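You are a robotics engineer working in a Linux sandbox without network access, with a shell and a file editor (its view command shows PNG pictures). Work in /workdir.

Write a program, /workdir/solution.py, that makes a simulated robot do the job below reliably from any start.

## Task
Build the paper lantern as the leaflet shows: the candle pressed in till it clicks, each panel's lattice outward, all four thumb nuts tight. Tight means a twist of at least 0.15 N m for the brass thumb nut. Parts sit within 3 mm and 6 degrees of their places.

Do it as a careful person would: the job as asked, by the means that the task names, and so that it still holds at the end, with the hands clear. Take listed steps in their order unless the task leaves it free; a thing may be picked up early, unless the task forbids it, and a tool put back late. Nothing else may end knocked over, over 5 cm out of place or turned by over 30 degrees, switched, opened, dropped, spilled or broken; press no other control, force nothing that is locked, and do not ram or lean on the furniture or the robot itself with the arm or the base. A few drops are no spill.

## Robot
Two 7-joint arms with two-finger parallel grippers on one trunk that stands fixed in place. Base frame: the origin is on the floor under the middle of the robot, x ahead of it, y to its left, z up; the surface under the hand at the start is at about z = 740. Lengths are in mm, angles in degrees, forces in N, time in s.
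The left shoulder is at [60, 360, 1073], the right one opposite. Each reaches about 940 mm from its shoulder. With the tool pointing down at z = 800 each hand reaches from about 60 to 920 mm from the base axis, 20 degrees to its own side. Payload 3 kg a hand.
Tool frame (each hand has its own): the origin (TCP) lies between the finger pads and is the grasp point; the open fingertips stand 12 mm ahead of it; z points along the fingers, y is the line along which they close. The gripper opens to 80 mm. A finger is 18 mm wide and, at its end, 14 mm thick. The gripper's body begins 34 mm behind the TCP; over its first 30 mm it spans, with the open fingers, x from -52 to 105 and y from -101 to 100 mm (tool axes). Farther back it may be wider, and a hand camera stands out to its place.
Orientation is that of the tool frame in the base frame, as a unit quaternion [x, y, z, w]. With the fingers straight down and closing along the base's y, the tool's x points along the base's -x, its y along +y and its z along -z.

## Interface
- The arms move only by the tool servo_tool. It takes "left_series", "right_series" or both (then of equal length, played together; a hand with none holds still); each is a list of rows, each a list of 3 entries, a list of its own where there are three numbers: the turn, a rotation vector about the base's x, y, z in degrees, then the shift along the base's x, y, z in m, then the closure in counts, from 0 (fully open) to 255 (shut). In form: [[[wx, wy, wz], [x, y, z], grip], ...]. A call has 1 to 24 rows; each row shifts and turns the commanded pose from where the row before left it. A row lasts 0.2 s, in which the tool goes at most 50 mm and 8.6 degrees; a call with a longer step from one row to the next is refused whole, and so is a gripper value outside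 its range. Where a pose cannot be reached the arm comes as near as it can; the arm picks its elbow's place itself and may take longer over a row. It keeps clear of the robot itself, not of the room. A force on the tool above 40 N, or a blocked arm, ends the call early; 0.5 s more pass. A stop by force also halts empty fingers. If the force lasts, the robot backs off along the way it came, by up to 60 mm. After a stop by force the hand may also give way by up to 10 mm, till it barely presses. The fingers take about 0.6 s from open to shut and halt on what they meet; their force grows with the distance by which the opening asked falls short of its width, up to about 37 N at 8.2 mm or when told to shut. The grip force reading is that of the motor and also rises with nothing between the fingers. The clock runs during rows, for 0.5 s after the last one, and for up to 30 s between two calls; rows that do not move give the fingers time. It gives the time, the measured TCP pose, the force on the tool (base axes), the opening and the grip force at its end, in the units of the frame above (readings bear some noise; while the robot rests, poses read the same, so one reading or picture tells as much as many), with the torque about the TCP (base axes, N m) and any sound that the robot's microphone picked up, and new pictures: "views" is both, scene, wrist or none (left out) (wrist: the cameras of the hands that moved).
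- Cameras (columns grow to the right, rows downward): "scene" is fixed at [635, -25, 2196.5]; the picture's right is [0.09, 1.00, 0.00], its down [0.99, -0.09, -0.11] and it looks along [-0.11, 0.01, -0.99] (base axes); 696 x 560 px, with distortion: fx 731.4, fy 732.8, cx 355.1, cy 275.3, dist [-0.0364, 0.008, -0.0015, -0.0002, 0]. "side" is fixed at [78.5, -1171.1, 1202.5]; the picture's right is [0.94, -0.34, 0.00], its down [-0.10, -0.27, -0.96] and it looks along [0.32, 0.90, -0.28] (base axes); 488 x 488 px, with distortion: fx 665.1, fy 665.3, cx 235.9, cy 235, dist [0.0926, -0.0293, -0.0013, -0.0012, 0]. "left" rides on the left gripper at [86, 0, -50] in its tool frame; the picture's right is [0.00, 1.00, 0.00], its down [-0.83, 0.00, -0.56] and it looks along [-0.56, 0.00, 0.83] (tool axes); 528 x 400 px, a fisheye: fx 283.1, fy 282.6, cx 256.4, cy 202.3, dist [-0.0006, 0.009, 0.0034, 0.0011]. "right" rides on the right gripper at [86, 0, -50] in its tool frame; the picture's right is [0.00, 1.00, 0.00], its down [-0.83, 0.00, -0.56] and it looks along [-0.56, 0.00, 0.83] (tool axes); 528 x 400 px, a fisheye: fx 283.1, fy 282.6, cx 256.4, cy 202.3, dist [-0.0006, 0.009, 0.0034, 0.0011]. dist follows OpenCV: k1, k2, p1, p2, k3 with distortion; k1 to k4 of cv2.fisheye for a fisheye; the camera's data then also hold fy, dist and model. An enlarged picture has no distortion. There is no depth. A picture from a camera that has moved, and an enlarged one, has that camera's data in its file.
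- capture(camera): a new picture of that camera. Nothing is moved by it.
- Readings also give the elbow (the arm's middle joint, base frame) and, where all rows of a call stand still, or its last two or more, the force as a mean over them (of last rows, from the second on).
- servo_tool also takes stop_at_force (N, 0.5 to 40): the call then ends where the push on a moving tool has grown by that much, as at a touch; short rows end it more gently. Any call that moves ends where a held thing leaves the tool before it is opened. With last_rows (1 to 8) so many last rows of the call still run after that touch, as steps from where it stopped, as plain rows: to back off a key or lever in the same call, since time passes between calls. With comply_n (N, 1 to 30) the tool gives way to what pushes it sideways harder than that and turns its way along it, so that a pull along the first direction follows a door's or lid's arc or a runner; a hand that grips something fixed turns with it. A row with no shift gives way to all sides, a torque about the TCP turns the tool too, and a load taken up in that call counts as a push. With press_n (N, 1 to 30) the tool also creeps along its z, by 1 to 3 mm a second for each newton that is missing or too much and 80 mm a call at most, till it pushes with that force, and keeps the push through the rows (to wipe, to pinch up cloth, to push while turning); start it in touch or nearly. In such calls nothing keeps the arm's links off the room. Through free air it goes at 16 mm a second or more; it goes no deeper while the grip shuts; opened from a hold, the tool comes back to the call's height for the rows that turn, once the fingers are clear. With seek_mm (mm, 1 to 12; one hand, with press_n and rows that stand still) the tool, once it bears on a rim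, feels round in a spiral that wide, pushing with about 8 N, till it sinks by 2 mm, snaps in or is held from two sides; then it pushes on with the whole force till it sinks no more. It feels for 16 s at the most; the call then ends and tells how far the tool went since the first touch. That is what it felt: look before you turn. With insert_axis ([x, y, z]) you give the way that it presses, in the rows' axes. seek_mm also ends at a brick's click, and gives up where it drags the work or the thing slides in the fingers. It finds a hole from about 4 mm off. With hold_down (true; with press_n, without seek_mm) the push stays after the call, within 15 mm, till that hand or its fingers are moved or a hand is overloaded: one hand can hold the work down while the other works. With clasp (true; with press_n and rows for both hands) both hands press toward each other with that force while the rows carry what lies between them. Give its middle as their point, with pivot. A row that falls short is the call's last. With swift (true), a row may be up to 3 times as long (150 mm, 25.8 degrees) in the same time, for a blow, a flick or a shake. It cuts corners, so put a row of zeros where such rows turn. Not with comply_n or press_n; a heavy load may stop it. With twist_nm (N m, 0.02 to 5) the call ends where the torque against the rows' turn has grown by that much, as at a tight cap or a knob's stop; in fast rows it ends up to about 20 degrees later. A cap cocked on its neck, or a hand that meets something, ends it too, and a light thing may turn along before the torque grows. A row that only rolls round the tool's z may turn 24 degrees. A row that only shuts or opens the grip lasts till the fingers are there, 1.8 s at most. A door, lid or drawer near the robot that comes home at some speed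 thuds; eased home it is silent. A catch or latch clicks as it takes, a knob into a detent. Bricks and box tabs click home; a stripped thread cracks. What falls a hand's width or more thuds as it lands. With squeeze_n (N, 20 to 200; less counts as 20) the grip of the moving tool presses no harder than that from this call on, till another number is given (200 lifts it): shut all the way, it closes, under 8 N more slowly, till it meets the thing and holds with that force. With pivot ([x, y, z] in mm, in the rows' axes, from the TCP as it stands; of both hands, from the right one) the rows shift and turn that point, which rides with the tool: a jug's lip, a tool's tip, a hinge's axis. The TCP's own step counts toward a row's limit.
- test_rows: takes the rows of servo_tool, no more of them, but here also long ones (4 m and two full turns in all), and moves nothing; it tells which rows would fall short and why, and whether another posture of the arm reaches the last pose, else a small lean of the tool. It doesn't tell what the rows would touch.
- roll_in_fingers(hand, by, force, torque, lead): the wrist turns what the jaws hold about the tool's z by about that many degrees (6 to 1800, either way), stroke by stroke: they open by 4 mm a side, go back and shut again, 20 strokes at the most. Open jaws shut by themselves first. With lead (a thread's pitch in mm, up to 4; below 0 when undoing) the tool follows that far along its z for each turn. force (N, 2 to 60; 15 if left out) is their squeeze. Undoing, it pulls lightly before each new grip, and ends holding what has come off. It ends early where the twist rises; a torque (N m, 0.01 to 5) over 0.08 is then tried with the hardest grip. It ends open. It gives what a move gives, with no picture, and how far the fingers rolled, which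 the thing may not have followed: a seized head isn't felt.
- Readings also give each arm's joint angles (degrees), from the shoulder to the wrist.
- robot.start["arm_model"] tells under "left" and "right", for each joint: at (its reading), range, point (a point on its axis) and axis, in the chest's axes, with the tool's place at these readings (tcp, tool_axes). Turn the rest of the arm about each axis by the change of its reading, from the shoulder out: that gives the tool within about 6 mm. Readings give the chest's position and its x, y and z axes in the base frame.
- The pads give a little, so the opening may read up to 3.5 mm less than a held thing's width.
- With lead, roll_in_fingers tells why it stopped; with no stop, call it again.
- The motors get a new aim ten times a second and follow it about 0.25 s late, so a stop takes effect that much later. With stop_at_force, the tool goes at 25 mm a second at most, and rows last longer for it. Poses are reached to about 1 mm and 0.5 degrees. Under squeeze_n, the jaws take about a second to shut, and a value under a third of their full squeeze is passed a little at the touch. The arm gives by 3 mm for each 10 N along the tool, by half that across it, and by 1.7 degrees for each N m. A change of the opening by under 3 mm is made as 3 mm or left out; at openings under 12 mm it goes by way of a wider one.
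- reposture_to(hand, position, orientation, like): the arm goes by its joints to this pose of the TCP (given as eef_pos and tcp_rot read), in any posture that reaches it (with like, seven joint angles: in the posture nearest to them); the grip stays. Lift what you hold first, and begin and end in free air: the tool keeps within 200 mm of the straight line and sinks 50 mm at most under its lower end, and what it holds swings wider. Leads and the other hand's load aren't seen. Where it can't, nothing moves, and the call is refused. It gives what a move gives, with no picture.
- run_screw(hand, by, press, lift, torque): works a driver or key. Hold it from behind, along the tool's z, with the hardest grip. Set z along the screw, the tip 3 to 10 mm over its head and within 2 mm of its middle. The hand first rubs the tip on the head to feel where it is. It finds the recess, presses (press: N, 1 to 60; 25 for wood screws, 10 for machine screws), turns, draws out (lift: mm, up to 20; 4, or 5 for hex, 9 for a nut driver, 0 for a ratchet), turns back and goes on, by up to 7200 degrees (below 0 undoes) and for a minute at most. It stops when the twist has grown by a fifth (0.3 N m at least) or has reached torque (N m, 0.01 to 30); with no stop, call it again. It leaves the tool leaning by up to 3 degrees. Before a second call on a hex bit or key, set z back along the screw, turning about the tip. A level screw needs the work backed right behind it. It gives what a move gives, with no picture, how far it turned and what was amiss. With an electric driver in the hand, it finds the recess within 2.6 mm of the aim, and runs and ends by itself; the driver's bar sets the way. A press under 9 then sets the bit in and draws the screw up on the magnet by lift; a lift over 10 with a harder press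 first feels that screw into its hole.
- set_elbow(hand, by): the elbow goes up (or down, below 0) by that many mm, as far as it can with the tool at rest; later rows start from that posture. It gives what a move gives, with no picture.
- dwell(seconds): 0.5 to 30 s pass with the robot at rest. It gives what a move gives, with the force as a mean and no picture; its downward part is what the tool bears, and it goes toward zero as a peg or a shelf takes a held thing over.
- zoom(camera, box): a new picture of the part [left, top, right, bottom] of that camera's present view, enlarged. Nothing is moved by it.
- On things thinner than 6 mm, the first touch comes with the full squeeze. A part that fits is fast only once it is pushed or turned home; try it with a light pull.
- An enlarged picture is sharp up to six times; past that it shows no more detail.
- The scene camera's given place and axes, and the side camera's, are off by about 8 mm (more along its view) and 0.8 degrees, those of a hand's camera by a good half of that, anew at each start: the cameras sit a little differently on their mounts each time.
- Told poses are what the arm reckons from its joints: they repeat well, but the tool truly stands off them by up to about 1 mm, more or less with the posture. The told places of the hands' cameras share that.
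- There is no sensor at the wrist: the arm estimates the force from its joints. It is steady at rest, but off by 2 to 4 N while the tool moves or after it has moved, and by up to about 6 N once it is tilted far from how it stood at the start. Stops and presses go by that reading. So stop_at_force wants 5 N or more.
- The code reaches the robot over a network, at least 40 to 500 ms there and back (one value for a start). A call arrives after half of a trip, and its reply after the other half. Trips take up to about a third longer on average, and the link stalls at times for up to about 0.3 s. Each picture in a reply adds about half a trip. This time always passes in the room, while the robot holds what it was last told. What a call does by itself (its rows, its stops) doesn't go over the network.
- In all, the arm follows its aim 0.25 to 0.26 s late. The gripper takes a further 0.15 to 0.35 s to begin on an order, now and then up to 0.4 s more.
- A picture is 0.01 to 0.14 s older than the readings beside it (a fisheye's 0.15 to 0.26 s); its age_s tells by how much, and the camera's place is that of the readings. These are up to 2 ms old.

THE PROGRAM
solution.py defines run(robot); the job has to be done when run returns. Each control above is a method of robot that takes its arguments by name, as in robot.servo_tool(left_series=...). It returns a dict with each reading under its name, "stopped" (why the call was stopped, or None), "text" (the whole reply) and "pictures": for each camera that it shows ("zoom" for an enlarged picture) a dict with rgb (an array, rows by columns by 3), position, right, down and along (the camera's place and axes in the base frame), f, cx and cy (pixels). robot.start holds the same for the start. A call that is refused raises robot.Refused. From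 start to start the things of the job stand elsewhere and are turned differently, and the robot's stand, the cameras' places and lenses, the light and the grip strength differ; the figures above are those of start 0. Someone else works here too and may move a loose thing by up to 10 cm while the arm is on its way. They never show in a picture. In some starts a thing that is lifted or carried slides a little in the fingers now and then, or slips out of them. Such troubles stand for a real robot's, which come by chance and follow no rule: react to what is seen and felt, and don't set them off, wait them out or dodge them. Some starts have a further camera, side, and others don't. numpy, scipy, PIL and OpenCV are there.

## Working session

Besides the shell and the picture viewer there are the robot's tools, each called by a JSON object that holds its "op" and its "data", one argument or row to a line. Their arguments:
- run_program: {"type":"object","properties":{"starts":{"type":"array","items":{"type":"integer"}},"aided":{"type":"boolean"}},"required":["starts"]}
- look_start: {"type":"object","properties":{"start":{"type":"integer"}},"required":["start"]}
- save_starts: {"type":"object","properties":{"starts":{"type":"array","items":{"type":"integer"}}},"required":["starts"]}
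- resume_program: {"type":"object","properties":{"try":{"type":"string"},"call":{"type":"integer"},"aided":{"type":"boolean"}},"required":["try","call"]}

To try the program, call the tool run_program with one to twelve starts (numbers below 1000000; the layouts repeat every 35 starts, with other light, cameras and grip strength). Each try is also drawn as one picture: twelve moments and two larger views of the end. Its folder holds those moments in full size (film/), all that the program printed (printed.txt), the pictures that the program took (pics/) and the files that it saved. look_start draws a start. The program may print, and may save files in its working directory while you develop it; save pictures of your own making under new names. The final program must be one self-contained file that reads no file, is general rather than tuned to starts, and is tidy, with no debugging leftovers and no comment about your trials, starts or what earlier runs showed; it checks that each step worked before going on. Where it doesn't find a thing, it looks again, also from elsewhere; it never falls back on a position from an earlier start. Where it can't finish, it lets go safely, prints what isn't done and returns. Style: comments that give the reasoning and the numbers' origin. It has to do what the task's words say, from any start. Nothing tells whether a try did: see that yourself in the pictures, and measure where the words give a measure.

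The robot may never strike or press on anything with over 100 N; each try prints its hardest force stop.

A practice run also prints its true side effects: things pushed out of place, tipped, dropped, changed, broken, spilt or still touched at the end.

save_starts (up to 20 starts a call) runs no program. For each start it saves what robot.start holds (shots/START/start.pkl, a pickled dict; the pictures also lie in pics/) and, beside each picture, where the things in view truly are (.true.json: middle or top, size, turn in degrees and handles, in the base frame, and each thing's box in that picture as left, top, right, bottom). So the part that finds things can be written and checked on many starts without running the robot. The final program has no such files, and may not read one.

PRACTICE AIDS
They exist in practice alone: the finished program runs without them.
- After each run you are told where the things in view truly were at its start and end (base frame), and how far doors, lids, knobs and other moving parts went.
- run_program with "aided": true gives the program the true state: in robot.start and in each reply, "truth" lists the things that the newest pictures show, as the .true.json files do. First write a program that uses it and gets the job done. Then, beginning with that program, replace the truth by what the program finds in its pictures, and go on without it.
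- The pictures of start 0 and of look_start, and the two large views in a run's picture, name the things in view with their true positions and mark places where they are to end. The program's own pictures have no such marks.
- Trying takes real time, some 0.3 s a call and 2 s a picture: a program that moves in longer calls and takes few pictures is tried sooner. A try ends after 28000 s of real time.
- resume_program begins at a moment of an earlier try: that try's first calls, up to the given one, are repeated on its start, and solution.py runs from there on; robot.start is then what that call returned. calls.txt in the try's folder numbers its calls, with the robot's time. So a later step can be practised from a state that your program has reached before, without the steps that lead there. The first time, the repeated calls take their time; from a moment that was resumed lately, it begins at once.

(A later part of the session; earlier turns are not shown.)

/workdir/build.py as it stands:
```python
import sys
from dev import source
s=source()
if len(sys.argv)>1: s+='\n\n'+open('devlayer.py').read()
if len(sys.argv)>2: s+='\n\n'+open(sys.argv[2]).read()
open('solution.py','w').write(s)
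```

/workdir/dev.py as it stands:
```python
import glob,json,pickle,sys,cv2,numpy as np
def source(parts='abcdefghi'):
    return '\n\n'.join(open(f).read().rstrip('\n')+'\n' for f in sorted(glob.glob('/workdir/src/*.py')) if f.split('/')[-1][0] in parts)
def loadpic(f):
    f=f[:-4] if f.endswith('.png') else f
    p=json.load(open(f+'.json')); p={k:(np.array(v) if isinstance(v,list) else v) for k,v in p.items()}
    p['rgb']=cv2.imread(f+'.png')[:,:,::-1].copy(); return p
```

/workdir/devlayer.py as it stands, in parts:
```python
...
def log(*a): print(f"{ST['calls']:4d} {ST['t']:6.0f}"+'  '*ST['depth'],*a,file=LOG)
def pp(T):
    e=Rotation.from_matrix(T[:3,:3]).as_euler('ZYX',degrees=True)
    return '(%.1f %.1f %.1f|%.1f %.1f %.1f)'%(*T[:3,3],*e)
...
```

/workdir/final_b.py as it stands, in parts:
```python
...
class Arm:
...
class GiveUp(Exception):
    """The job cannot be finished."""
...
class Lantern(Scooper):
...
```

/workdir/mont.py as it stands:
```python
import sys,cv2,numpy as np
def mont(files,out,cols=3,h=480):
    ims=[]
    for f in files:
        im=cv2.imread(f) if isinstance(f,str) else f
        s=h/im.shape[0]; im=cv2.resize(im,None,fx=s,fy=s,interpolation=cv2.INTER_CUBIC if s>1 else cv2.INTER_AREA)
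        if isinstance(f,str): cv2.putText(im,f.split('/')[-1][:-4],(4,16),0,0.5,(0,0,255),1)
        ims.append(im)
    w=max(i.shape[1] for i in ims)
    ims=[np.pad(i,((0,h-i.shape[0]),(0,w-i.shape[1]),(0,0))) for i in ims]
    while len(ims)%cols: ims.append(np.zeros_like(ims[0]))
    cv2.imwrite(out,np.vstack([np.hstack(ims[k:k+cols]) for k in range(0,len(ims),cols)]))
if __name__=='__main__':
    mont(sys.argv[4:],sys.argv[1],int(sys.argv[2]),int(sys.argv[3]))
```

```bash
cd /workdir && cat src/d_arm.py
```

```text
# ---------------------------------------------------------------------------------------------
# An arm
# ---------------------------------------------------------------------------------------------

UPPER_ARM, FOREARM = 327.0, 393.0   # from the arm's model
EASY_STRETCH, FULL_STRETCH = 708.0, 716.5   # straight, they make 719
STRIDE = 35.0                       # a row may go 50 mm and 8.6 degrees


class Setback(Exception):
    """A step did not work out; it may be tried again."""


def between(start, end, share):
    result = np.eye(4)
    result[:3, :3] = Rotation.from_rotvec(turn_between(start, end) * share, degrees=True).as_matrix() @ start[:3, :3]
    result[:3, 3] = start[:3, 3] + (end[:3, 3] - start[:3, 3]) * share
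    return result


def line(start, end, step=STRIDE):
    """The poses on the straight way, one for each row."""
    count = int(max(np.linalg.norm(end[:3, 3] - start[:3, 3]) / step, np.linalg.norm(turn_between(start, end)) / 8)) + 1
    return [between(start, end, (k + 1) / count) for k in range(count)]


class Arm:
    def __init__(self, robot, name):
        self.robot, self.name = robot, name
        self.side = 1 if name == "left" else -1
        self.shoulder = np.array([60.0, 360.0 * self.side, 1073.0])
        self.parking = tool(400, 560 * self.side, 1120)      # out of the other arm's way and of its camera's sight
        self.hand = Thing("hand", np.eye(4), solids=[])      # holds what the fingers hold
        self.mount = Thing("camera", MOUNT, solids=[])       # where the camera truly sits
        self.told_mount = MOUNT                              # and where the robot takes it to sit
        self.bias = np.zeros(3)                              # from the readings to the camera's data
        self.balance = self.lens = None
        self.own_view = self.tips = None                     # a picture of the fingertips, and their model
        self.closure = 0
        self.longest = EASY_STRETCH
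        self.fork_radius = 50.5
        self.clicked = False                                 # whether a click has been heard yet
        self.stuck = False                                   # whether it has fallen short in its present posture
        self.read(robot.start)
        self.easy_posture = self.joints
        # Rows count from the pose last commanded, and the joints stick by up to 0.5 mm short of
        # that, so the commanded pose is kept apart from the measured one.
        self.aim = self.hand.pose

    def read(self, reply):
        measured = pose(*self.bias + reply[self.name + "_eef_pos"])
        measured[:3, :3] = Rotation.from_quat(reply[self.name + "_tcp_rot"]).as_matrix()
        self.hand.pose = measured
        self.opening = reply[self.name + "_opening"]
        self.squeeze = reply[self.name + "_finger_force"]
        self.torque = np.array(reply[self.name + "_ft_torque"])
        self.joints = list(reply[self.name + "_joint angles"])
        self.clicked |= "snap" in (reply.get("heard") or "")
        self.reply = reply

    def rows(self, path, start):
        return {self.name + "_series": [
            [turn_between(a, b).tolist(), ((b[:3, 3] - a[:3, 3]) / 1000).tolist(), self.closure]
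            for a, b in zip([start, *path], path)]}

    def follow(self, path, **options):
        """Goes through these poses; gives why it was stopped, or None."""
        for first in range(0, len(path), 24):
            part = path[first:first + 24]
            self.read(self.robot.servo_tool(**self.rows(part, self.aim), **options))
            if self.reply["stopped"]:
                self.aim = self.hand.pose
                if "forearm" in self.reply["stopped"]:   # it needs more room than was reckoned
                    self.fork_radius = min(self.fork_radius + 10, 82)
                return self.reply["stopped"]
            self.aim = part[-1]
        return None

    def move(self, target, step=STRIDE, **options):
        return self.follow(line(self.aim, target, step), **options)

    def travel(self, path):
        """Along a way that is meant to be free, till the arm is at rest."""
        stopped = self.follow([*path, path[-1]])
        if stopped:
            raise Setback(f"the {self.name} arm was stopped on its way: {stopped}")
        if np.linalg.norm(self.hand.pose[:3, 3] - self.aim[:3, 3]) > 8:
            self.aim, self.stuck = self.hand.pose, True
            raise Setback(f"the {self.name} arm fell short of its goal")

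    def steer_to(self, target, point=(0, 0, 0), tolerance=0.35):
        """Brings a point that rides with the tool over its place at the target pose. The joints
        stick short of their aim, so the aim is shifted by most of what is still missing."""
        lag = self.aim[:3, 3] - self.hand.pose[:3, 3]
        aim = pose(*lag) @ target
        for _ in range(6):
            stopped = self.follow([*line(self.aim, aim, 10), aim])
            if stopped:
                raise Setback(f"the {self.name} arm was stopped while it lined up: {stopped}")
            miss = apply(target, point) - apply(self.hand.pose, point)
            if np.linalg.norm(miss[:2]) < tolerance:
                break
            aim = pose(*0.7 * miss.clip(-3, 3)) @ aim
        if np.linalg.norm(miss) > 5:
            self.aim, self.stuck = self.hand.pose, True
            raise Setback(f"the {self.name} arm fell short while it lined up")

    def feel_along(self, shift, force, last=14.0):
        """Moves by this much or till it pushes with that force; tells whether it does. A stop comes
        0.25 s late, which adds 20 N at full speed, so the last mm are taken at 10 mm a second."""
        end = pose(*shift) @ self.aim
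        near = between(self.aim, end, max(0.0, 1 - last / max(np.linalg.norm(shift), 1)))
        return self.follow(line(self.aim, near, 5) + line(near, end, 2), stop_at_force=force) is not None

    def sink_to(self, target, force, last=14.0):
        """Straight down to the target's height or till it pushes with that force; gives how far
        over the target it ended."""
        self.feel_along((0, 0, target[2, 3] - self.hand.pose[2, 3]), force, last)
        return self.hand.pose[2, 3] - target[2, 3]

    def open_to(self, width, **options):
        """The fingers may be so late to begin that the call ends before they are there."""
        self.closure = int(round(255 * (1 - width / 80)))
        for _ in range(3):
            self.follow([self.aim], **options)
            if abs(self.opening - width) < 3.2 or (self.opening > width and self.squeeze > 15):
                break

    def roll(self, by, torque):
        """Turns a nut down its thread of 1 mm; gives why that ended early, if it did. The fingers end open."""
        self.read(self.robot.roll_in_fingers(hand=self.name, by=by, force=15, torque=torque, lead=1.0))
        self.aim, self.closure = self.hand.pose, int(255 * (1 - self.opening / 80))
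        return self.reply["stopped"] or ""

    def flipped(self):
        """With the tool along the forearm the wrist can turn over; rows then run it into its ends."""
        return abs(self.joints[4]) > 100

    def wound_up(self):
        """With the upper arm upright, the first and third joints can run against each other to their
        ends, or the elbow can swing out backward."""
        return max(abs(self.joints[0]), abs(self.joints[2])) > 80 or self.joints[1] < -38 or self.flipped()

    def reposture(self, T):
        """The robot may not find a way at its first go; nothing has moved then."""
        for _ in range(6):
            with suppress(self.robot.Refused):
                self.read(self.robot.reposture_to(hand=self.name, position=T[:3, 3].tolist(), like=self.easy_posture,
                                                  orientation=Rotation.from_matrix(T[:3, :3]).as_quat().tolist()))
                self.aim, self.stuck = self.hand.pose, False
                return
        raise Setback(f"the {self.name} arm finds no way to a better posture")

    def twist_in_steps(self, steps):
        """Turns clockwise in small steps; gives the mean twist against that. The estimate of the
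        torque and the wrist's give of 1.7 degrees per N m both tell it, each to about 0.08 N m at
        a time. The pads creep, so it is read right after each step; the first takes up the play."""
        readings = []
        for _ in range(steps):
            self.follow([turned(self.aim, -4)])
            readings.append((self.torque[2], turn_between(self.aim, self.hand.pose)[2] / 1.7))
        return np.mean(readings[1:])

    def outward(self, T):
        return unit(T[:2, 3] - self.shoulder[:2])

    def heading(self, T):
        return np.degrees(np.arctan2(*self.outward(T)[::-1]))

    def wrist_turn(self, T):
        """About what the last joint reads at this pose: the tool's yaw against the arm's heading."""
        return (self.side * (tool_yaw(T) - self.heading(T)) + 225) % 360 - 225

    def wrist(self, T):
        """It lies 207 mm behind the TCP and from there 88 mm across the tool, toward the shoulder."""
        behind = T[:3, 3] - 207 * T[:3, 2]
        inward = self.shoulder - behind
        return behind + 88 * unit(inward - (inward @ T[:3, 2]) * T[:3, 2])

    def stretch(self, T):
        return np.linalg.norm(self.wrist(T) - self.shoulder)

    def wrist_bend(self, T):
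        """About what the last joint but one reads: by how much the forearm points farther out than the tool."""
        wrist, toward_elbow = self.forearm(T, 1.0)
        return np.degrees(np.arcsin(toward_elbow @ unit(wrist - apply(T, (0, 0, -207)))))

    def reaches(self, T):
        """The last joint turns from -209 to 119 degrees, the one before down to -33; some of that is spared."""
        return 230 < self.stretch(T) < self.longest + 1 and -198 < self.wrist_turn(T) < 108 and self.wrist_bend(T) > -22

    def pulled_in(self, T):
        """The pose moved toward the shoulder as far as it takes to be in reach."""
        return pose(*-1.1 * max(self.stretch(T) - self.longest + 2, 0) * self.outward(T)) @ T

    def forearm(self, T, share=0.7):
        """From the wrist toward the elbow, which is taken to stand at this share of its full height."""
        wrist = self.wrist(T)
        span, back = np.linalg.norm(self.shoulder - wrist), unit(self.shoulder - wrist)
        rise = share * np.arccos(min(1.0, (FOREARM ** 2 + span ** 2 - UPPER_ARM ** 2) / (2 * FOREARM * span)))
        return wrist, np.cos(rise) * back + np.sin(rise) * unit(np.array([0, 0, 1]) - back[2] * back)

    def fork(self, T):
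        """The forearm holds the wrist from the robot's inner side: the middles of balls that make up
        that bulge. The arm picks its elbow's place itself, which swings them round the tool."""
        behind = T[:3, 3] - 207 * T[:3, 2]
        back = unit(self.wrist(T) - behind)
        inner = self.side * np.cross(back, T[:3, 2])
        swung = np.outer(np.exp(1j * np.radians([5, -10, -25])), [88, 88 + 40j, 88 + 80j]).ravel()
        return behind + np.outer(swung.real, back) + np.outer(swung.imag, inner)

    def across(self, start, end, bulge):
        """A way that turns the last joint within its range and bulges by this much (x, y)."""
        first = self.wrist_turn(start)
        if distance(start, self.aim) < 1:   # near the joint's ends only its reading tells which of them it is
            first += 360 * round((self.joints[6] - first) / 360)
        turn = self.side * (self.wrist_turn(end) - first) + self.heading(end) - self.heading(start)
        unturned = turned(end, -turn)
        count = 1 + int(max((np.linalg.norm(end[:3, 3] - start[:3, 3]) + 3 * np.linalg.norm(bulge)) / STRIDE,
                            (abs(turn) + np.linalg.norm(turn_between(start, unturned))) / 8))
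        way = []
        for share in np.arange(1, count + 1) / count:
            T = turned(between(start, unturned, share), turn * share)
            way.append(pose(*bulge * np.sin(np.pi * share)) @ T)
        return way

    def lookout(self, point, turn, height, short=86.0, lean=0.0):
        """The tool at this wrist turn and height, its camera that far short of the point."""
        yaw, leaning = self.heading(pose(*point)) + self.side * turn, tool(0, 0, 0, 0, lean)
        return self.pulled_in(pose(*point[:2], height, yaw) @ pose(-(leaning @ MOUNT)[0, 3] - short) @ leaning)

    def would_follow(self, *legs):
        """The robot's own word on a way. It takes 24 rows and two full turns, so it is told every
        few poses of each leg, and the leg's end."""
        step = max(3, 1 + sum(map(len, legs)) // (24 - len(legs)))
        path = [T for leg in legs for T in leg[::-step][::-1]]
        turns = np.cumsum([np.linalg.norm(turn_between(a, b)) for a, b in zip([self.aim, *path], path)])
        verdict = self.robot.test_rows(**self.rows(path[:np.searchsorted(turns, 700)], self.aim))
        return not any("fall short" in key for key in verdict)

    def view(self, picture):
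        """The readings and the camera's data differ on the tool's place by a steady 0.6 mm or so, and
        by 0.3 at random. More than 1.4 comes from the mount. Parts are measured by the camera's
        data, so the readings are brought in line with these."""
        if self.balance is None:
            self.balance, self.lens = colour_balance(picture), Lens(picture)
            offset = apply(inverse(self.hand.pose @ MOUNT), np.array(picture["position"]))
            self.told_mount = MOUNT @ pose(*offset * (np.abs(offset) > 1.4))
        view = View(picture, self.told_mount, self.mount, self.balance, hand_solids(self.opening))
        self.bias[:2] += 0.2 * (view.tool - self.hand.pose)[:2, 3].clip(-1, 1)
        self.hand.pose = view.tool
        return view

    def look(self):
        return self.view(self.robot.capture(camera=self.name)["pictures"][self.name])

    def zoom(self, points, margin=8):
        """An enlarged picture of these points, or the wide one if they fill most of it."""
        lens = self.lens
        pixels = lens.project(apply(inverse(self.hand.pose @ self.mount.pose), points))
        pixels = np.clip(pixels, 0, lens.size)
        half = np.maximum(np.ptp(pixels, axis=0) / 2 + margin, 36)
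        if (half > 0.42 * lens.size).any():
            return self.look()
        middle = np.clip((pixels.min(0) + pixels.max(0)) / 2, half, lens.size - half)
        part = [int(v) for v in (*(middle - half), *(middle + half))]
        return self.view(self.robot.zoom(camera=self.name, box=part)["pictures"]["zoom"])
```

```bash
cd /workdir && P=runs/073_start179/pics; ls $P | grep png | sort -n | awk -F_ '$1>385 && $1<570' | tr '\n' ' '; python3 mont.py /tmp/m179.png 4 330 $(ls $P/*.png | awk -F/ '{split($NF,a,"_"); if (a[1]>=400 && a[1]<=575 && $NF ~ /zoom/) print}' | sort | tail -24)
```

```text
390_left.png 392_left.png 394_left.png 396_zoom.png 398_zoom.png 400_zoom.png 414_left.png 416_left.png 418_left.png 421_zoom.png 423_zoom.png 425_zoom.png 434_left.png 436_left.png 438_left.png 441_zoom.png 443_zoom.png 445_zoom.png 461_left.png 463_left.png 465_left.png 467_zoom.png 469_zoom.png 471_zoom.png 486_left.png 488_left.png 490_left.png 492_zoom.png 495_zoom.png 497_zoom.png 511_left.png 513_left.png 516_left.png 518_zoom.png 520_zoom.png 522_zoom.png 538_left.png 540_left.png 542_left.png 544_zoom.png 546_zoom.png 548_zoom.png 564_left.png 566_left.png 568_left.png 
```

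View /tmp/m179.png

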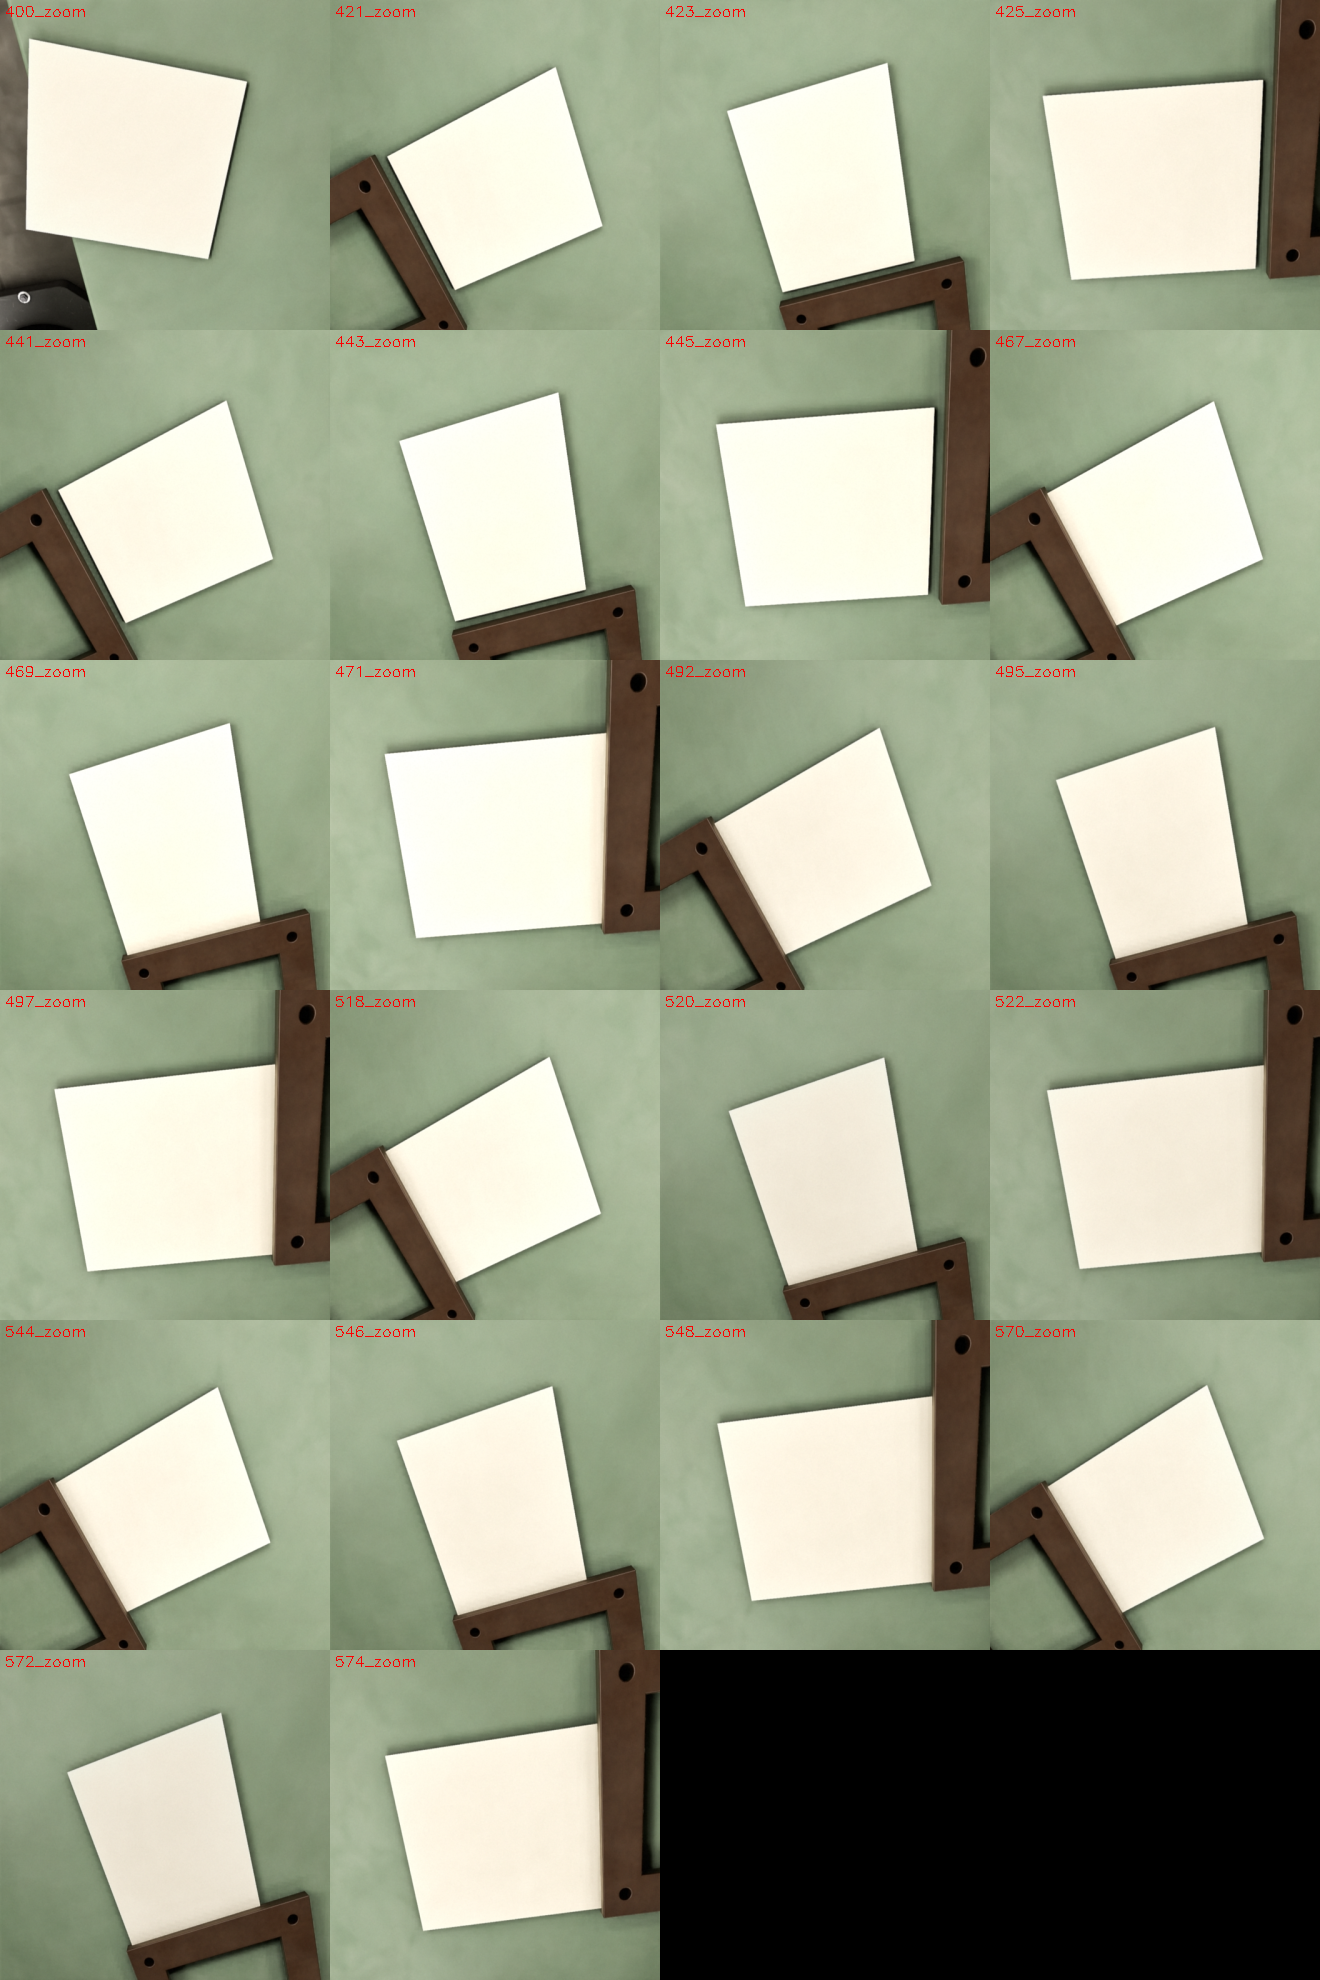

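```bash
cd /workdir && sed -n 1,423p src/f_bench.py
```

```text
# ---------------------------------------------------------------------------------------------
# What is where on the table
# ---------------------------------------------------------------------------------------------

ON_TABLE = (5, 5, 0.4, 0, 0, 4)   # a single picture tells heights less well than the arm does
# How far a part may be off its place in what holds it, along and about its own axes.
PLAY = {"post": (0.5, 0.5, 0, 0.5, 0.5, 2), "panel": (2, 0.5, 0, 2, 0, 1), "frame": (1, 1, 0, 0, 0, 1),
        "candle": (1, 1, 0, 1, 1, 0), "nut": (0.5, 0.5, 0, 0, 0, 0)}
# The ways in which a part can come to lie.
RESTING = {"base": [pose()], "frame": [pose()], "candle": [pose(pitch=90), pose()], "post": [pose(pitch=90), pose()],
           "panel": [pose(roll=90), pose(), pose(pitch=90)], "nut": [pose(), pose(roll=180), pose(pitch=90)]}
LARGE = ("base", "frame", "post stand", "panel stand")
SEEN = 0.55   # the share of its edges that a part shows where it truly is; a wrong place gives 0.3 or less
SURE = 0.8    # with this share, no better place need be looked for


class Bench:
    """The parts, the room around them, and the arms' ways through it."""

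    def __init__(self, robot):
        self.robot = robot
        self.arms = [Arm(robot, "right"), Arm(robot, "left")]
        self.things = []
        self.heights = np.zeros(GRID.shape[:2])      # of whatever else stands on the table, cell by cell
        self.clutter = np.empty((0, 3))              # its surface
        self.table = np.ones(GRID.shape[:2], bool)   # the cells that are bare, or bear one of the things
        self.bare = self.table.copy()                # those that no view shows as anything but bare
        self.field = self.table.copy()               # the cells where the middle of a part may be
        self.overview = []
        self.base = None
        self.calibrated = self.surveyed = False

    def of_kind(self, kind):
        return [thing for thing in self.things if thing.kind == kind]

    def group(self, thing):
        return [thing] + [other for other in self.things if other.sits_in(thing)]

    def others(self, thing):
        return [other for other in self.things if other is not thing and not other.sits_in(thing)]

    def load(self, arm):
        return next((thing for thing in self.things if thing.holder is arm.hand), None)

    def surfaces(self, things):
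        return np.concatenate([self.clutter] + [apply(thing.pose, solid.surface) for thing in things for solid in thing.solids])

    def obstacles(self, without=None):
        return self.surfaces(self.others(without))

    # ---- Ways

    def go(self, arm, goal):
        """An arm that falls short gets a better posture and a second try."""
        if not (arm.stuck or arm.flipped()):
            try:
                return self.go_by_rows(arm, goal)
            except Setback:
                if not arm.stuck:
                    raise
        self.unwind(arm)
        return self.go_by_rows(arm, goal)

    def go_by_rows(self, arm, goal):
        if np.linalg.norm(goal[:3, 3] - arm.aim[:3, 3]) < 6 and np.linalg.norm(turn_between(goal, arm.aim)) < 4:
            return
        load = self.load(arm)
        grip = None if load is None else inverse(load.place)
        opening = max(arm.opening, 80 * (1 - arm.closure / 255))
        way = route(arm, arm.aim, goal, opening, self.obstacles(arm.hand), load, grip)
        if way is None:
            raise Setback(f"the {arm.name} arm has no clear way")
        arm.travel(way)

    def unwind(self, arm):
        """By its joints to its parking place. It begins high up, as the tool may sink by 50 mm and
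        stray by 200."""
        hang = 50 + (35 if self.load(arm) is None else 130)
        lowest = CLEAR_HEIGHT + hang
        if arm.aim[2, 3] < lowest:
            arm.follow([arm.pulled_in(T) for T in line(arm.aim, raised(arm.aim, lowest + 40 - arm.aim[2, 3]), 20)])
            arm.aim = arm.hand.pose
        obstacles = self.obstacles(arm.hand)
        near = cdist(obstacles[:, :2], np.linspace(arm.aim[:2, 3], arm.parking[:2, 3], 10)).min(1) < 310
        if arm.aim[2, 3] < min(obstacles[near, 2].max(initial=TABLE) + hang, lowest):
            raise Setback(f"the {arm.name} arm can't rise")
        arm.reposture(raised(arm.parking, max(lowest - arm.parking[2, 3], 0)))

    def park(self, arm):
        self.go(arm, arm.parking)
        if arm.wound_up():
            self.unwind(arm)

    def use(self, arm):
        for other in self.arms:
            if other is not arm:
                self.park(other)
        return arm

    def nearest_arm(self, T):
        return min(self.arms, key=lambda arm: np.linalg.norm(T[:2, 3] - arm.shoulder[:2]))

    # ---- Looking around

    def look_around(self, shift=0):
        """Wide views of all the table from high up: each hand looks at its own side, into the
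        distance and at the middle."""
        views = []
        for arm in self.arms:
            self.use(arm)
            for x, y, lean in ((560, 290, -20), (740, 230, 0), (630, 50, -20)):
                self.go(arm, arm.pulled_in(tool(x - shift, (y + shift) * arm.side, 1200, lean=lean)))
                views.append(arm.look())
        return views

    def chart(self, smallest):
        """Whatever the overview shows neither as table nor as a known thing, and at least this wide,
        is foreign."""
        green, shown = [], []
        for view in self.overview:
            rows, columns, seen = view.look_up(grid_at(TABLE), view.uncovered(self.things))
            green.append(seen & (view.materials[rows, columns, GREEN] > 0.5))
            shown.append(seen)
        bare = np.any(green, 0)
        self.bare = bare & (np.sum(green, 0) == np.sum(shown, 0))
        shown = np.any(shown, 0)
        foreign = ndimage.binary_opening(shown & ~bare, np.ones([int(smallest / CELL)] * 2))
        near_things = np.any([self.gap_to(thing) < 30 for thing in self.things], 0)
        patches = ndimage.label(ndimage.binary_opening(bare, np.ones((5, 5))))[0]
        top = np.argwhere(patches == 1 + np.bincount(patches.ravel(), minlength=2)[1:].argmax())
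        top = self.filled(top) & ~foreign
        self.table = top & (shown | near_things)
        if smallest > 60:   # wider than the small parts, which may be yet to find
            self.field = ndimage.binary_erosion(top, iterations=4)
        # Neither shadows, nor nuts, nor the floor before the table are in the way.
        self.raise_clutter(ndimage.binary_opening(foreign, np.ones((10, 10))) & (np.cumsum(bare, 0) > 10))

    def raise_clutter(self, cells):
        """The height of what covers these cells isn't seen. The leaflet, the one thing over 280 mm
        wide, rises from its near edge at 60 degrees and to 280 mm; the rest is taken to be like it,
        but 90 mm high at its edge."""
        rows = np.arange(len(GRID))[:, None]
        heights = 90 + 1.75 * CELL * (rows - np.maximum.accumulate(rows * ~cells, 0))
        leaflet = ndimage.binary_opening(cells, np.ones((16, 56)))
        columns = np.flatnonzero(leaflet.any(0))[12:-12]
        if len(columns):
            edge = np.polyval(np.polyfit(columns, cells[:, columns].argmax(0), 1), np.arange(cells.shape[1]))
            heights = np.where(ndimage.binary_dilation(leaflet, iterations=20), 30 + 1.75 * CELL * (rows - edge).clip(0), heights)
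        self.heights = np.minimum(heights, 280) * cells
        heights = self.heights[::3, ::3]
        inner = ndimage.minimum_filter(heights, 3)
        self.clutter = np.concatenate([grid_at(TABLE + z)[::3, ::3][(heights >= z) & (inner < z + 20)]
                                       for z in range(10, 290, 20)])

    @staticmethod
    def filled(cells):
        """The cells within the convex outline of these."""
        outline = cv2.convexHull(np.round(cells[:, ::-1]).astype(np.int32).copy())
        return cv2.fillConvexPoly(np.zeros(GRID.shape[:2], np.uint8), outline, 1) > 0

    def gap_to(self, thing):
        """From each cell to the thing's outline, as seen from above."""
        return ndimage.distance_transform_edt(~self.filled((thing.corners()[:, :2] - GRID[0, 0]) / CELL)) * CELL

    def survey(self):
        """Finds the base, learns from it how the cameras sit, then finds the rest from large to small."""
        self.things, self.calibrated = [], False
        self.overview = self.look_around()
        self.chart(200)
        self.base = self.add(Thing("base", pose(z=TABLE)))
        for arm in self.arms[::-1]:
            self.view_fingertips(self.use(arm))
            self.calibrate(arm)
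        self.calibrated = True
        post_stand, panel_stand = Thing("post stand", pose(z=TABLE)), Thing("panel stand", pose(z=TABLE, yaw=-90))
        self.add(post_stand, *[Thing("post", place, post_stand) for place in POST_HOLES])
        self.add(panel_stand, *[Thing("panel", place, panel_stand) for place in PANEL_SLOTS])
        self.add(Thing("frame", pose(z=TABLE)))
        self.chart(75)
        self.add(Thing("candle", pose(z=TABLE) @ LYING))
        for _ in range(4):   # a nut that the posts hide is looked for again when its turn comes
            nut = Thing("nut", pose(z=TABLE))
            if self.spot(self.overview, nut, self.field):
                self.things.append(nut)
        self.chart(20)
        self.surveyed = True

    def backdrop(self, T, points, cells, things):
        """The share of these points (tool frame) that a hand's camera sees against these cells."""
        origin = (T @ MOUNT)[:3, 3]
        rays = unit(apply(T, points) - origin)
        spots = origin + rays * ((TABLE - origin[2]) / rays[:, 2:])
        return (cells[cell_at(spots)] & (cast(origin, rays, things)[0] == GREEN)).mean()

    def view_fingertips(self, arm):
        """A camera sits on its mount some 5 mm and half a degree off what is told. Its own
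        fingertips show it where it is. The tool leans back to have the bare table behind them."""
        arm.open_to(70)
        around = [(9, side * y, z) for side in (-1, 1) for y in range(28, 58, 4) for z in range(-10, 22, 4)]
        places = [tool(x, y * arm.side, 1030, lean=-40) for x in range(350, 650, 40) for y in range(0, 500, 40)]
        places = [T for T in places if arm.reaches(T) and room(arm, T, 70, self.obstacles()) > 30]
        for _ in range(3):
            best = max(places, key=lambda T: self.backdrop(T, around, self.bare, self.things))
            places = [T for T in places if distance(T, best) > 70]
            self.go(arm, best)
            arm.mount.pose = MOUNT
            arm.own_view = view = arm.zoom(fingertips(arm.hand.pose, arm.opening).corners(), 25)
            arm.tips, view.screens = fingertips(view.tool, arm.opening), []
            fits = []
            # From a first guess that is far off, the pads' other facets pass for the edges sought.
            for across, along in product((0, -5, 5), (0, -8, 8, -16, 16)):
                arm.mount.pose = MOUNT @ pose(across, 0, along)
                fits.append((fit([view], [(arm.mount, (4, 4, 4, 0, 0, 1), np.eye(4))], [], 12, [arm.tips])[0], arm.mount.pose))
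            share, arm.mount.pose = max(fits, key=lambda entry: entry[0])
            if share > SURE:
                return
        raise Setback(f"the {arm.name} camera doesn't show its fingertips plainly")

    def calibrate(self, arm):
        """Views of the base from all sides, from near and far, show how the camera is turned."""
        views = []
        low = 985 if self.calibrated else 1040   # at first the tall things are not known
        for lookout in ((0, 1120, 200), (90, low), (0, low, 60), (-90, low), (-180, 1050)):
            self.go(arm, arm.lookout(self.base.middle(), *lookout))
            views.append(arm.zoom(self.base.corners()))
        self.base.settle()
        before = arm.mount.pose
        turn, shift = (arm.mount, (0, 0, 0, 0.6, 0.6, 0.2), np.eye(4)), (arm.mount, (4, 4, 4, 0, 0, 0), np.eye(4))
        for span in (12, 2):
            agreement = [fit(views, [(self.base, (5, 5, 0, 0, 0, 3)), turn], self.things, span, [self.base])[0],
                         fit([arm.own_view], [shift], [], 2, [arm.tips])[0]]
        if min(agreement) < SEEN:
            arm.mount.pose = before
            raise Setback(f"the {arm.name} camera's views don't agree")

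    # ---- Finding and measuring one thing

    def measure(self, views, thing, span=6, least=SEEN):
        """Fits the thing, and what it stands in, to the views; gives the share of its edges that
        they show there, or 0 if that is too little."""
        chain = [thing]
        while chain[-1].holder is not None:
            chain.append(chain[-1].holder)
        root = chain.pop()
        if root.kind.endswith("stand"):   # the neighbours lean within their play too
            chain = self.group(root)[1:]
        movers = [root, *chain]
        parts = [thing] + [part for part in self.group(root) if part is not thing]
        start, best = root.place, (0.0, [part.place for part in movers])
        # A panel leans to one side of its slot or the other, by as much as it is thick at its top.
        for lean in (0, -2, 2) if thing.kind == "panel" and root.kind == "panel stand" else (0,):
            root.place = start
            for part in movers:
                part.settle()
            thing.place = thing.place @ pose(roll=lean)
            unknowns = [(root, (4,) * 6 if root.aloft else ON_TABLE, pose(*root.middle()))]
            unknowns += [(part, PLAY[part.kind]) for part in chain]
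            share = fit(views, unknowns, self.things, span, parts)[0]
            root.settle()
            if share > max(least, best[0]):
                best = share, [part.place for part in movers]
            if share > SURE:
                break
        for part, place in zip(movers, best[1]):
            part.place = place
        return best[0]

    def spot(self, views, thing, where):
        """Searches these cells for a thing that stands on the table; tells whether it is there."""
        others, best = self.others(thing), (0.0, thing.pose)
        least = 0.75 if thing.kind in ("candle", "nut") else 0.65   # few edges are more easily matched by chance
        for other in others:
            if other.holder is None and other.kind != "frame":
                where = where & (self.gap_to(other) > CELL)
        # The leaflet may hide a thing from one camera, and from far off the two differ by a few mm.
        each = [[view for view in views if view.mount is arm.mount] for arm in self.arms]
        for some in [views] + each * all(each):
            for _ in search(some, self.group(thing), others, where):
                for own in filter(None, each[::-self.nearest_arm(thing.pose).side]):
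                    share = self.measure(own, thing, 8, least)
                    if share > SURE:
                        return True
                    if share > best[0]:
                        best = share, thing.pose
            if best[0]:
                break
        thing.pose = best[1]
        return best[0] > 0

    def add(self, thing, *contents):
        """Finds a new thing in the overview, or else in views from elsewhere."""
        self.things += [thing, *contents]
        try:
            if not self.spot(self.overview, thing, self.field):
                self.find_anywhere(thing)
        except Setback:
            del self.things[self.things.index(thing):]
            raise
        thing.home = thing.place
        return thing

    def find_anywhere(self, thing):
        for shift in (100, -60):
            if self.spot(self.look_around(shift), thing, self.field):
                return
        raise Setback(f"the {thing.kind} is not to be seen")

    def find_again(self, arm, thing):
        """For a thing that isn't where it was: someone may have moved it by up to 100 mm."""
        while thing.holder is not None:
            thing = thing.holder
        middle, views = thing.middle(), []
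        near = self.field & cells_near(middle, 160)
        for turn in (0, -70, 70):
            self.go(arm, arm.lookout(middle, turn, 1120))
            views.append(arm.look())
            if self.spot(views, thing, near):
                return
        small = thing.kind not in LARGE
        if small:   # it may have toppled
            self.miss(thing)
        if small or self.load(arm):
            raise Setback(f"the {thing.kind} is not where it was")
        self.find_anywhere(thing)

    # ---- Finding a part that has fallen

    def miss(self, thing):
        """Till it is found, its model lies on the floor, where it is in nobody's way."""
        middle = thing.middle()
        if thing.holder in self.things:
            thing.seats = [Seat(thing.home, thing.holder)]
        thing.holder, thing.place = None, pose(*middle[:2])

    def missing(self):
        return [thing for thing in self.things if thing.pose[2, 3] == 0]

    def views_from(self, lookouts, sight=None):
        """Views from those of these lookouts that the arm nearest to them gets to."""
        arm, views = self.use(self.nearest_arm(pose(*np.mean([lookout[0] for lookout in lookouts], 0)))), []
        for lookout in lookouts:
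            place = arm.lookout(*lookout)
            if arm.reaches(place) and place[0, 3] > 260 and room(arm, place, 80, self.obstacles()) > 5:
                self.go(arm, place)
                views.append(arm.look() if sight is None else arm.zoom(sight, 20))
        return views

    def surprise(self, view, things, kind):
        """For each pixel and material, how much likelier that is than what these things would show
        there, 0 where the view shows the hand, the clutter or the floor; and how far off they are."""
        origin, rays = view.camera[:3, 3], view.lens.rays() @ view.camera[:3, :3].T
        expected, reach = cast(origin, rays, [*things, *view.screens])
        for height in range(0, 281, 40):
            cells = cell_at(origin + rays * min(TABLE + height - origin[2], 0) / rays[:, 2:].clip(None, -0.01))
            expected[(expected == GREEN) & (self.heights[cells] > height if height else ~self.table[cells])] = HAND
        expected, reach = expected.reshape(*view.rgb.shape[:2], 1), reach.reshape(view.rgb.shape[:2])
        odds = view.materials - np.take_along_axis(view.materials, expected, -1)
        if kind == "panel":   # either face may show, and paper in shade is pale: so is much of the lantern
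            odds[..., [WHITE, DARK]] = odds[..., [WHITE, DARK, PALE]].max(-1, keepdims=True)
            odds *= np.isin(expected, (GREEN, PALE))
        return odds * (expected != HAND), reach

    def close_views(self, middle, sight):
        height = max(middle[2] + 150, 985 + 80 * (np.ptp(sight, axis=0).max() > 100))
        return self.views_from([(middle, turn, height, 60) for turn in (30, -50, -130)], sight)

    def clashes(self, thing):
        """Whether much of the thing would be inside others, whose edges may pass for its own."""
        points = (thing.corners() + thing.middle()) / 2
        inside = [(apply(inverse(other.pose), points) @ solid.normals.T < solid.offsets + 0.5).all(1)
                  for other in self.others(thing) for solid in other.solids]
        return np.any(inside, 0).mean() > 0.2

    def identify(self, thing):
        """Looks closely at what may be the thing and tries each way of lying; tells whether one fits."""
        middle, sight = thing.middle(), thing.corners()
        self.miss(thing)
        views = self.close_views(middle, sight)
        surprises = [self.surprise(view, self.things, thing.kind) for view in views]
        best = (0.7, None, False)
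        for thing.aloft in (False, True):
            for rest in RESTING[thing.kind] if views and best[0] < 0.85 else []:
                hunt(views, surprises, thing, rest, cells_near(middle, 25), thing.aloft)
                for thing.place in [thing.place] + [thing.place @ pose(yaw=180)] * (thing.kind == "panel"):
                    share = self.measure(views, thing, 5) - 0.05 * thing.aloft
                    if (share > best[0] and thing.corners()[:, 2].min() > TABLE - 2.5 and not self.clashes(thing)
                            and not (thing.kind == "nut" and shows_hole(views, thing, self.things))):
                        best = share, thing.pose, thing.aloft
        thing.place, thing.aloft = pose(*middle[:2]) if best[1] is None else best[1], best[2]
        return best[1] is not None

    def look_for(self, thing):
        """Finds a missing part: in a seat, or else ever farther from where it was lost."""
        lost, decoys = thing.place, []
        point = lost[:3, 3]
        for radius, lookouts in ((220, [(point, turn, 1080) for turn in (30, -50, -130)]),
                                 (380, [(point + (140 * i, 140 * j, 0), -30, 1100) for i, j in CORNERS]), (900, None)):
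            views = self.views_from(lookouts) if lookouts else self.look_around()
            alike = [view for view in views if view.mount is views[0].mount]
            for other in self.things if views and radius < 300 else []:   # what is near may have been shifted
                if other.kind in LARGE and other.holder is None and other is not thing and distance(other.pose, lost) < 300:
                    self.measure(alike, other, 14, 0.7)
            for seat in thing.seats if views else []:
                thing.sit(seat)
                share = self.measure(alike, thing, 8, 0.45)
                if share > SURE or share and self.measure(self.close_views(thing.middle(), thing.corners()), thing, 5, 0.65):
                    return True
            for _ in range(3 if views else 0):
                thing.holder, thing.place = None, lost
                surprises = [self.surprise(view, self.things + decoys, thing.kind) for view in views]
                score, thing.place = max(((hunt(views, surprises, thing, rest, self.field & cells_near(point, radius), True),
                                           thing.place) for rest in RESTING[thing.kind]), key=lambda entry: entry[0])
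                decoy = Thing(thing.kind, thing.place)
                if score < 0.3:
                    break
                if self.identify(thing):
                    for seat in thing.seats:   # a nut this near to a stud's middle is on it
                        if thing.kind == "nut" and np.linalg.norm(thing.pose[:3, 3] - seat.pose[:3, 3]) < 13:
                            thing.sit(seat)
                    return True
                decoys.append(decoy)
            thing.holder, thing.place = None, lost
        return False
```

```bash
cd /workdir && cat > /tmp/x.py <<'X'
_su=Lantern.scoop_up
def su(s,*a):
    ST['sc']=ST.get('sc',0)+1
    if ST['sc']>3: raise GiveUp('enough')
    log('way',*[pp(T) for T in a[3][::4]])
    return _su(s,*a)
Lantern.scoop_up=su
_dl=Lantern.draw_lantern_off
def dl(s,*a):
    ST['dl']=ST.get('dl',0)+1
    if ST['dl']>1: raise GiveUp('enough')
    return _dl(s,*a)
Lantern.draw_lantern_off=dl
_fo=Arm.follow
def fo(s,path,**k):
    r=_fo(s,path,**k)
    if k.get('stop_at_force')==25 or r: log('follow',len(path),r,pp(s.hand.pose),'goal',pp(path[-1]),'F',s.reply[s.name+'_ft_force'],np.round(s.joints))
    return r
Arm.follow=fo
X
python3 build.py dev /tmp/x.py
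```

```text
(no output)
```

{"op": "run_program", "data": {
  "starts": [178,179]
}}

```text
start 178: the program ran to its end; ended at 1713 s after 710 calls; force stops 0; side effects: none; picture: runs/074_start178/film.png
truly, at the start (base frame, mm): lantern base middle [717.0, -70.0, 760.0], turned -6.0 degrees; lantern post middle [677.0, -214.0, 835.0], turned -19.0 degrees; paper panel middle [643.0, 137.0, 812.0], turned -90.0 degrees; lantern post middle [657.0, -271.0, 835.0], turned -109.0 degrees; paper panel middle [687.0, 137.0, 812.0], turned -90.0 degrees; lantern post middle [714.0, -290.0, 835.0], turned 71.0 degrees; paper panel middle [723.0, 137.0, 812.0], turned -90.0 degrees; lantern post middle [734.0, -234.0, 835.0], turned 161.0 degrees; paper panel middle [767.0, 138.0, 812.0], turned -90.0 degrees; lantern top frame middle [567.0, 322.0, 747.0], turned 172.0 degrees; candle middle [738.0, -418.0, 758.0], turned 5.0 degrees; brass thumb nut middle [921.0, -242.0, 748.0], turned 136.0 degrees; brass thumb nut middle [462.0, -82.0, 748.0], turned -16.0 degrees; brass thumb nut middle [804.0, -245.0, 748.0], turned -56.0 degrees; brass thumb nut middle [581.0, -190.0, 748.0], turned 74.0 degrees; post stand middle [696.0, -252.0, 754.0], turned -109.0 degrees
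truly, at the end (base frame, mm): lantern base middle [446.0, 48.0, 760.0], turned -40.0 degrees; lantern post middle [454.0, -36.0, 838.0], turned 46.0 degrees; paper panel middle [408.0, 2.0, 835.0], turned -40.0 degrees; lantern post middle [362.0, 40.0, 837.0], turned -43.0 degrees; paper panel middle [492.0, 10.0, 835.0], turned 51.0 degrees; lantern post middle [530.0, 56.0, 838.0], turned 139.0 degrees; paper panel middle [484.0, 94.0, 835.0], turned 141.0 degrees; lantern post middle [438.0, 132.0, 837.0], turned -133.0 degrees; paper panel middle [400.0, 87.0, 835.0], turned -129.0 degrees; lantern top frame middle [446.0, 48.0, 907.0], turned 141.0 degrees; candle middle [446.0, 48.0, 800.0], turned -24.0 degrees; brass thumb nut middle [529.0, 56.0, 923.0], turned -163.0 degrees; brass thumb nut middle [361.0, 41.0, 923.0], turned -71.0 degrees; brass thumb nut middle [437.0, 133.0, 923.0], turned -4.0 degrees; brass thumb nut middle [453.0, -36.0, 923.0], turned 6.0 degrees
Setback: the post has slipped from the fingers
Setback: the nut has slipped from the fingers
The lantern is built.
real 2145s cpu 171s sim 1713s calls 710

start 179: the program ran to its end; ended at 1831 s after 667 calls; force stops 0; side effects: none; picture: runs/074_start179/film.png
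truly, at the start (base frame, mm): lantern base middle [557.0, -55.0, 760.0], turned -169.0 degrees; lantern post middle [727.0, -161.0, 835.0], turned -13.0 degrees; paper panel middle [694.0, 126.0, 812.0], turned -83.0 degrees; lantern post middle [713.0, -219.0, 835.0], turned -103.0 degrees; paper panel middle [737.0, 131.0, 812.0], turned -83.0 degrees; lantern post middle [771.0, -233.0, 835.0], turned 77.0 degrees; paper panel middle [773.0, 136.0, 812.0], turned -83.0 degrees; lantern post middle [785.0, -175.0, 835.0], turned 167.0 degrees; paper panel middle [817.0, 142.0, 812.0], turned -83.0 degrees; lantern top frame middle [661.0, 407.0, 747.0], turned 66.0 degrees; candle middle [569.0, -352.0, 758.0], turned 116.0 degrees; brass thumb nut middle [634.0, -365.0, 748.0], turned -44.0 degrees; brass thumb nut middle [613.0, -255.0, 748.0], turned 126.0 degrees; brass thumb nut middle [436.0, -101.0, 748.0], turned -139.0 degrees; brass thumb nut middle [691.0, -368.0, 748.0], turned -20.0 degrees; post stand middle [749.0, -197.0, 754.0], turned -103.0 degrees
truly, at the end (base frame, mm): lantern base middle [501.0, 74.0, 760.0], turned 146.0 degrees; lantern post middle [418.0, 57.0, 837.0], turned -38.0 degrees; paper panel middle [467.0, 24.0, 834.0], turned -33.0 degrees; lantern post middle [518.0, -9.0, 837.0], turned 52.0 degrees; paper panel middle [551.0, 41.0, 835.0], turned 57.0 degrees; lantern post middle [484.0, 157.0, 837.0], turned -128.0 degrees; paper panel middle [534.0, 124.0, 834.0], turned 147.0 degrees; lantern post middle [584.0, 91.0, 837.0], turned 142.0 degrees; paper panel middle [451.0, 107.0, 834.0], turned -123.0 degrees; lantern top frame middle [502.0, 75.0, 907.0], turned 56.0 degrees; candle middle [501.0, 74.0,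 800.0], turned 162.0 degrees; brass thumb nut middle [417.0, 57.0, 922.0], turned 19.0 degrees; brass thumb nut middle [584.0, 91.0, 923.0], turned 75.0 degrees; brass thumb nut middle [518.0, -9.0, 923.0], turned 158.0 degrees; brass thumb nut middle [484.0, 157.0, 922.0], turned 23.0 degrees
Setback: the frame is not seen in its place
The lantern is built.
real 2212s cpu 176s sim 1831s calls 667
```

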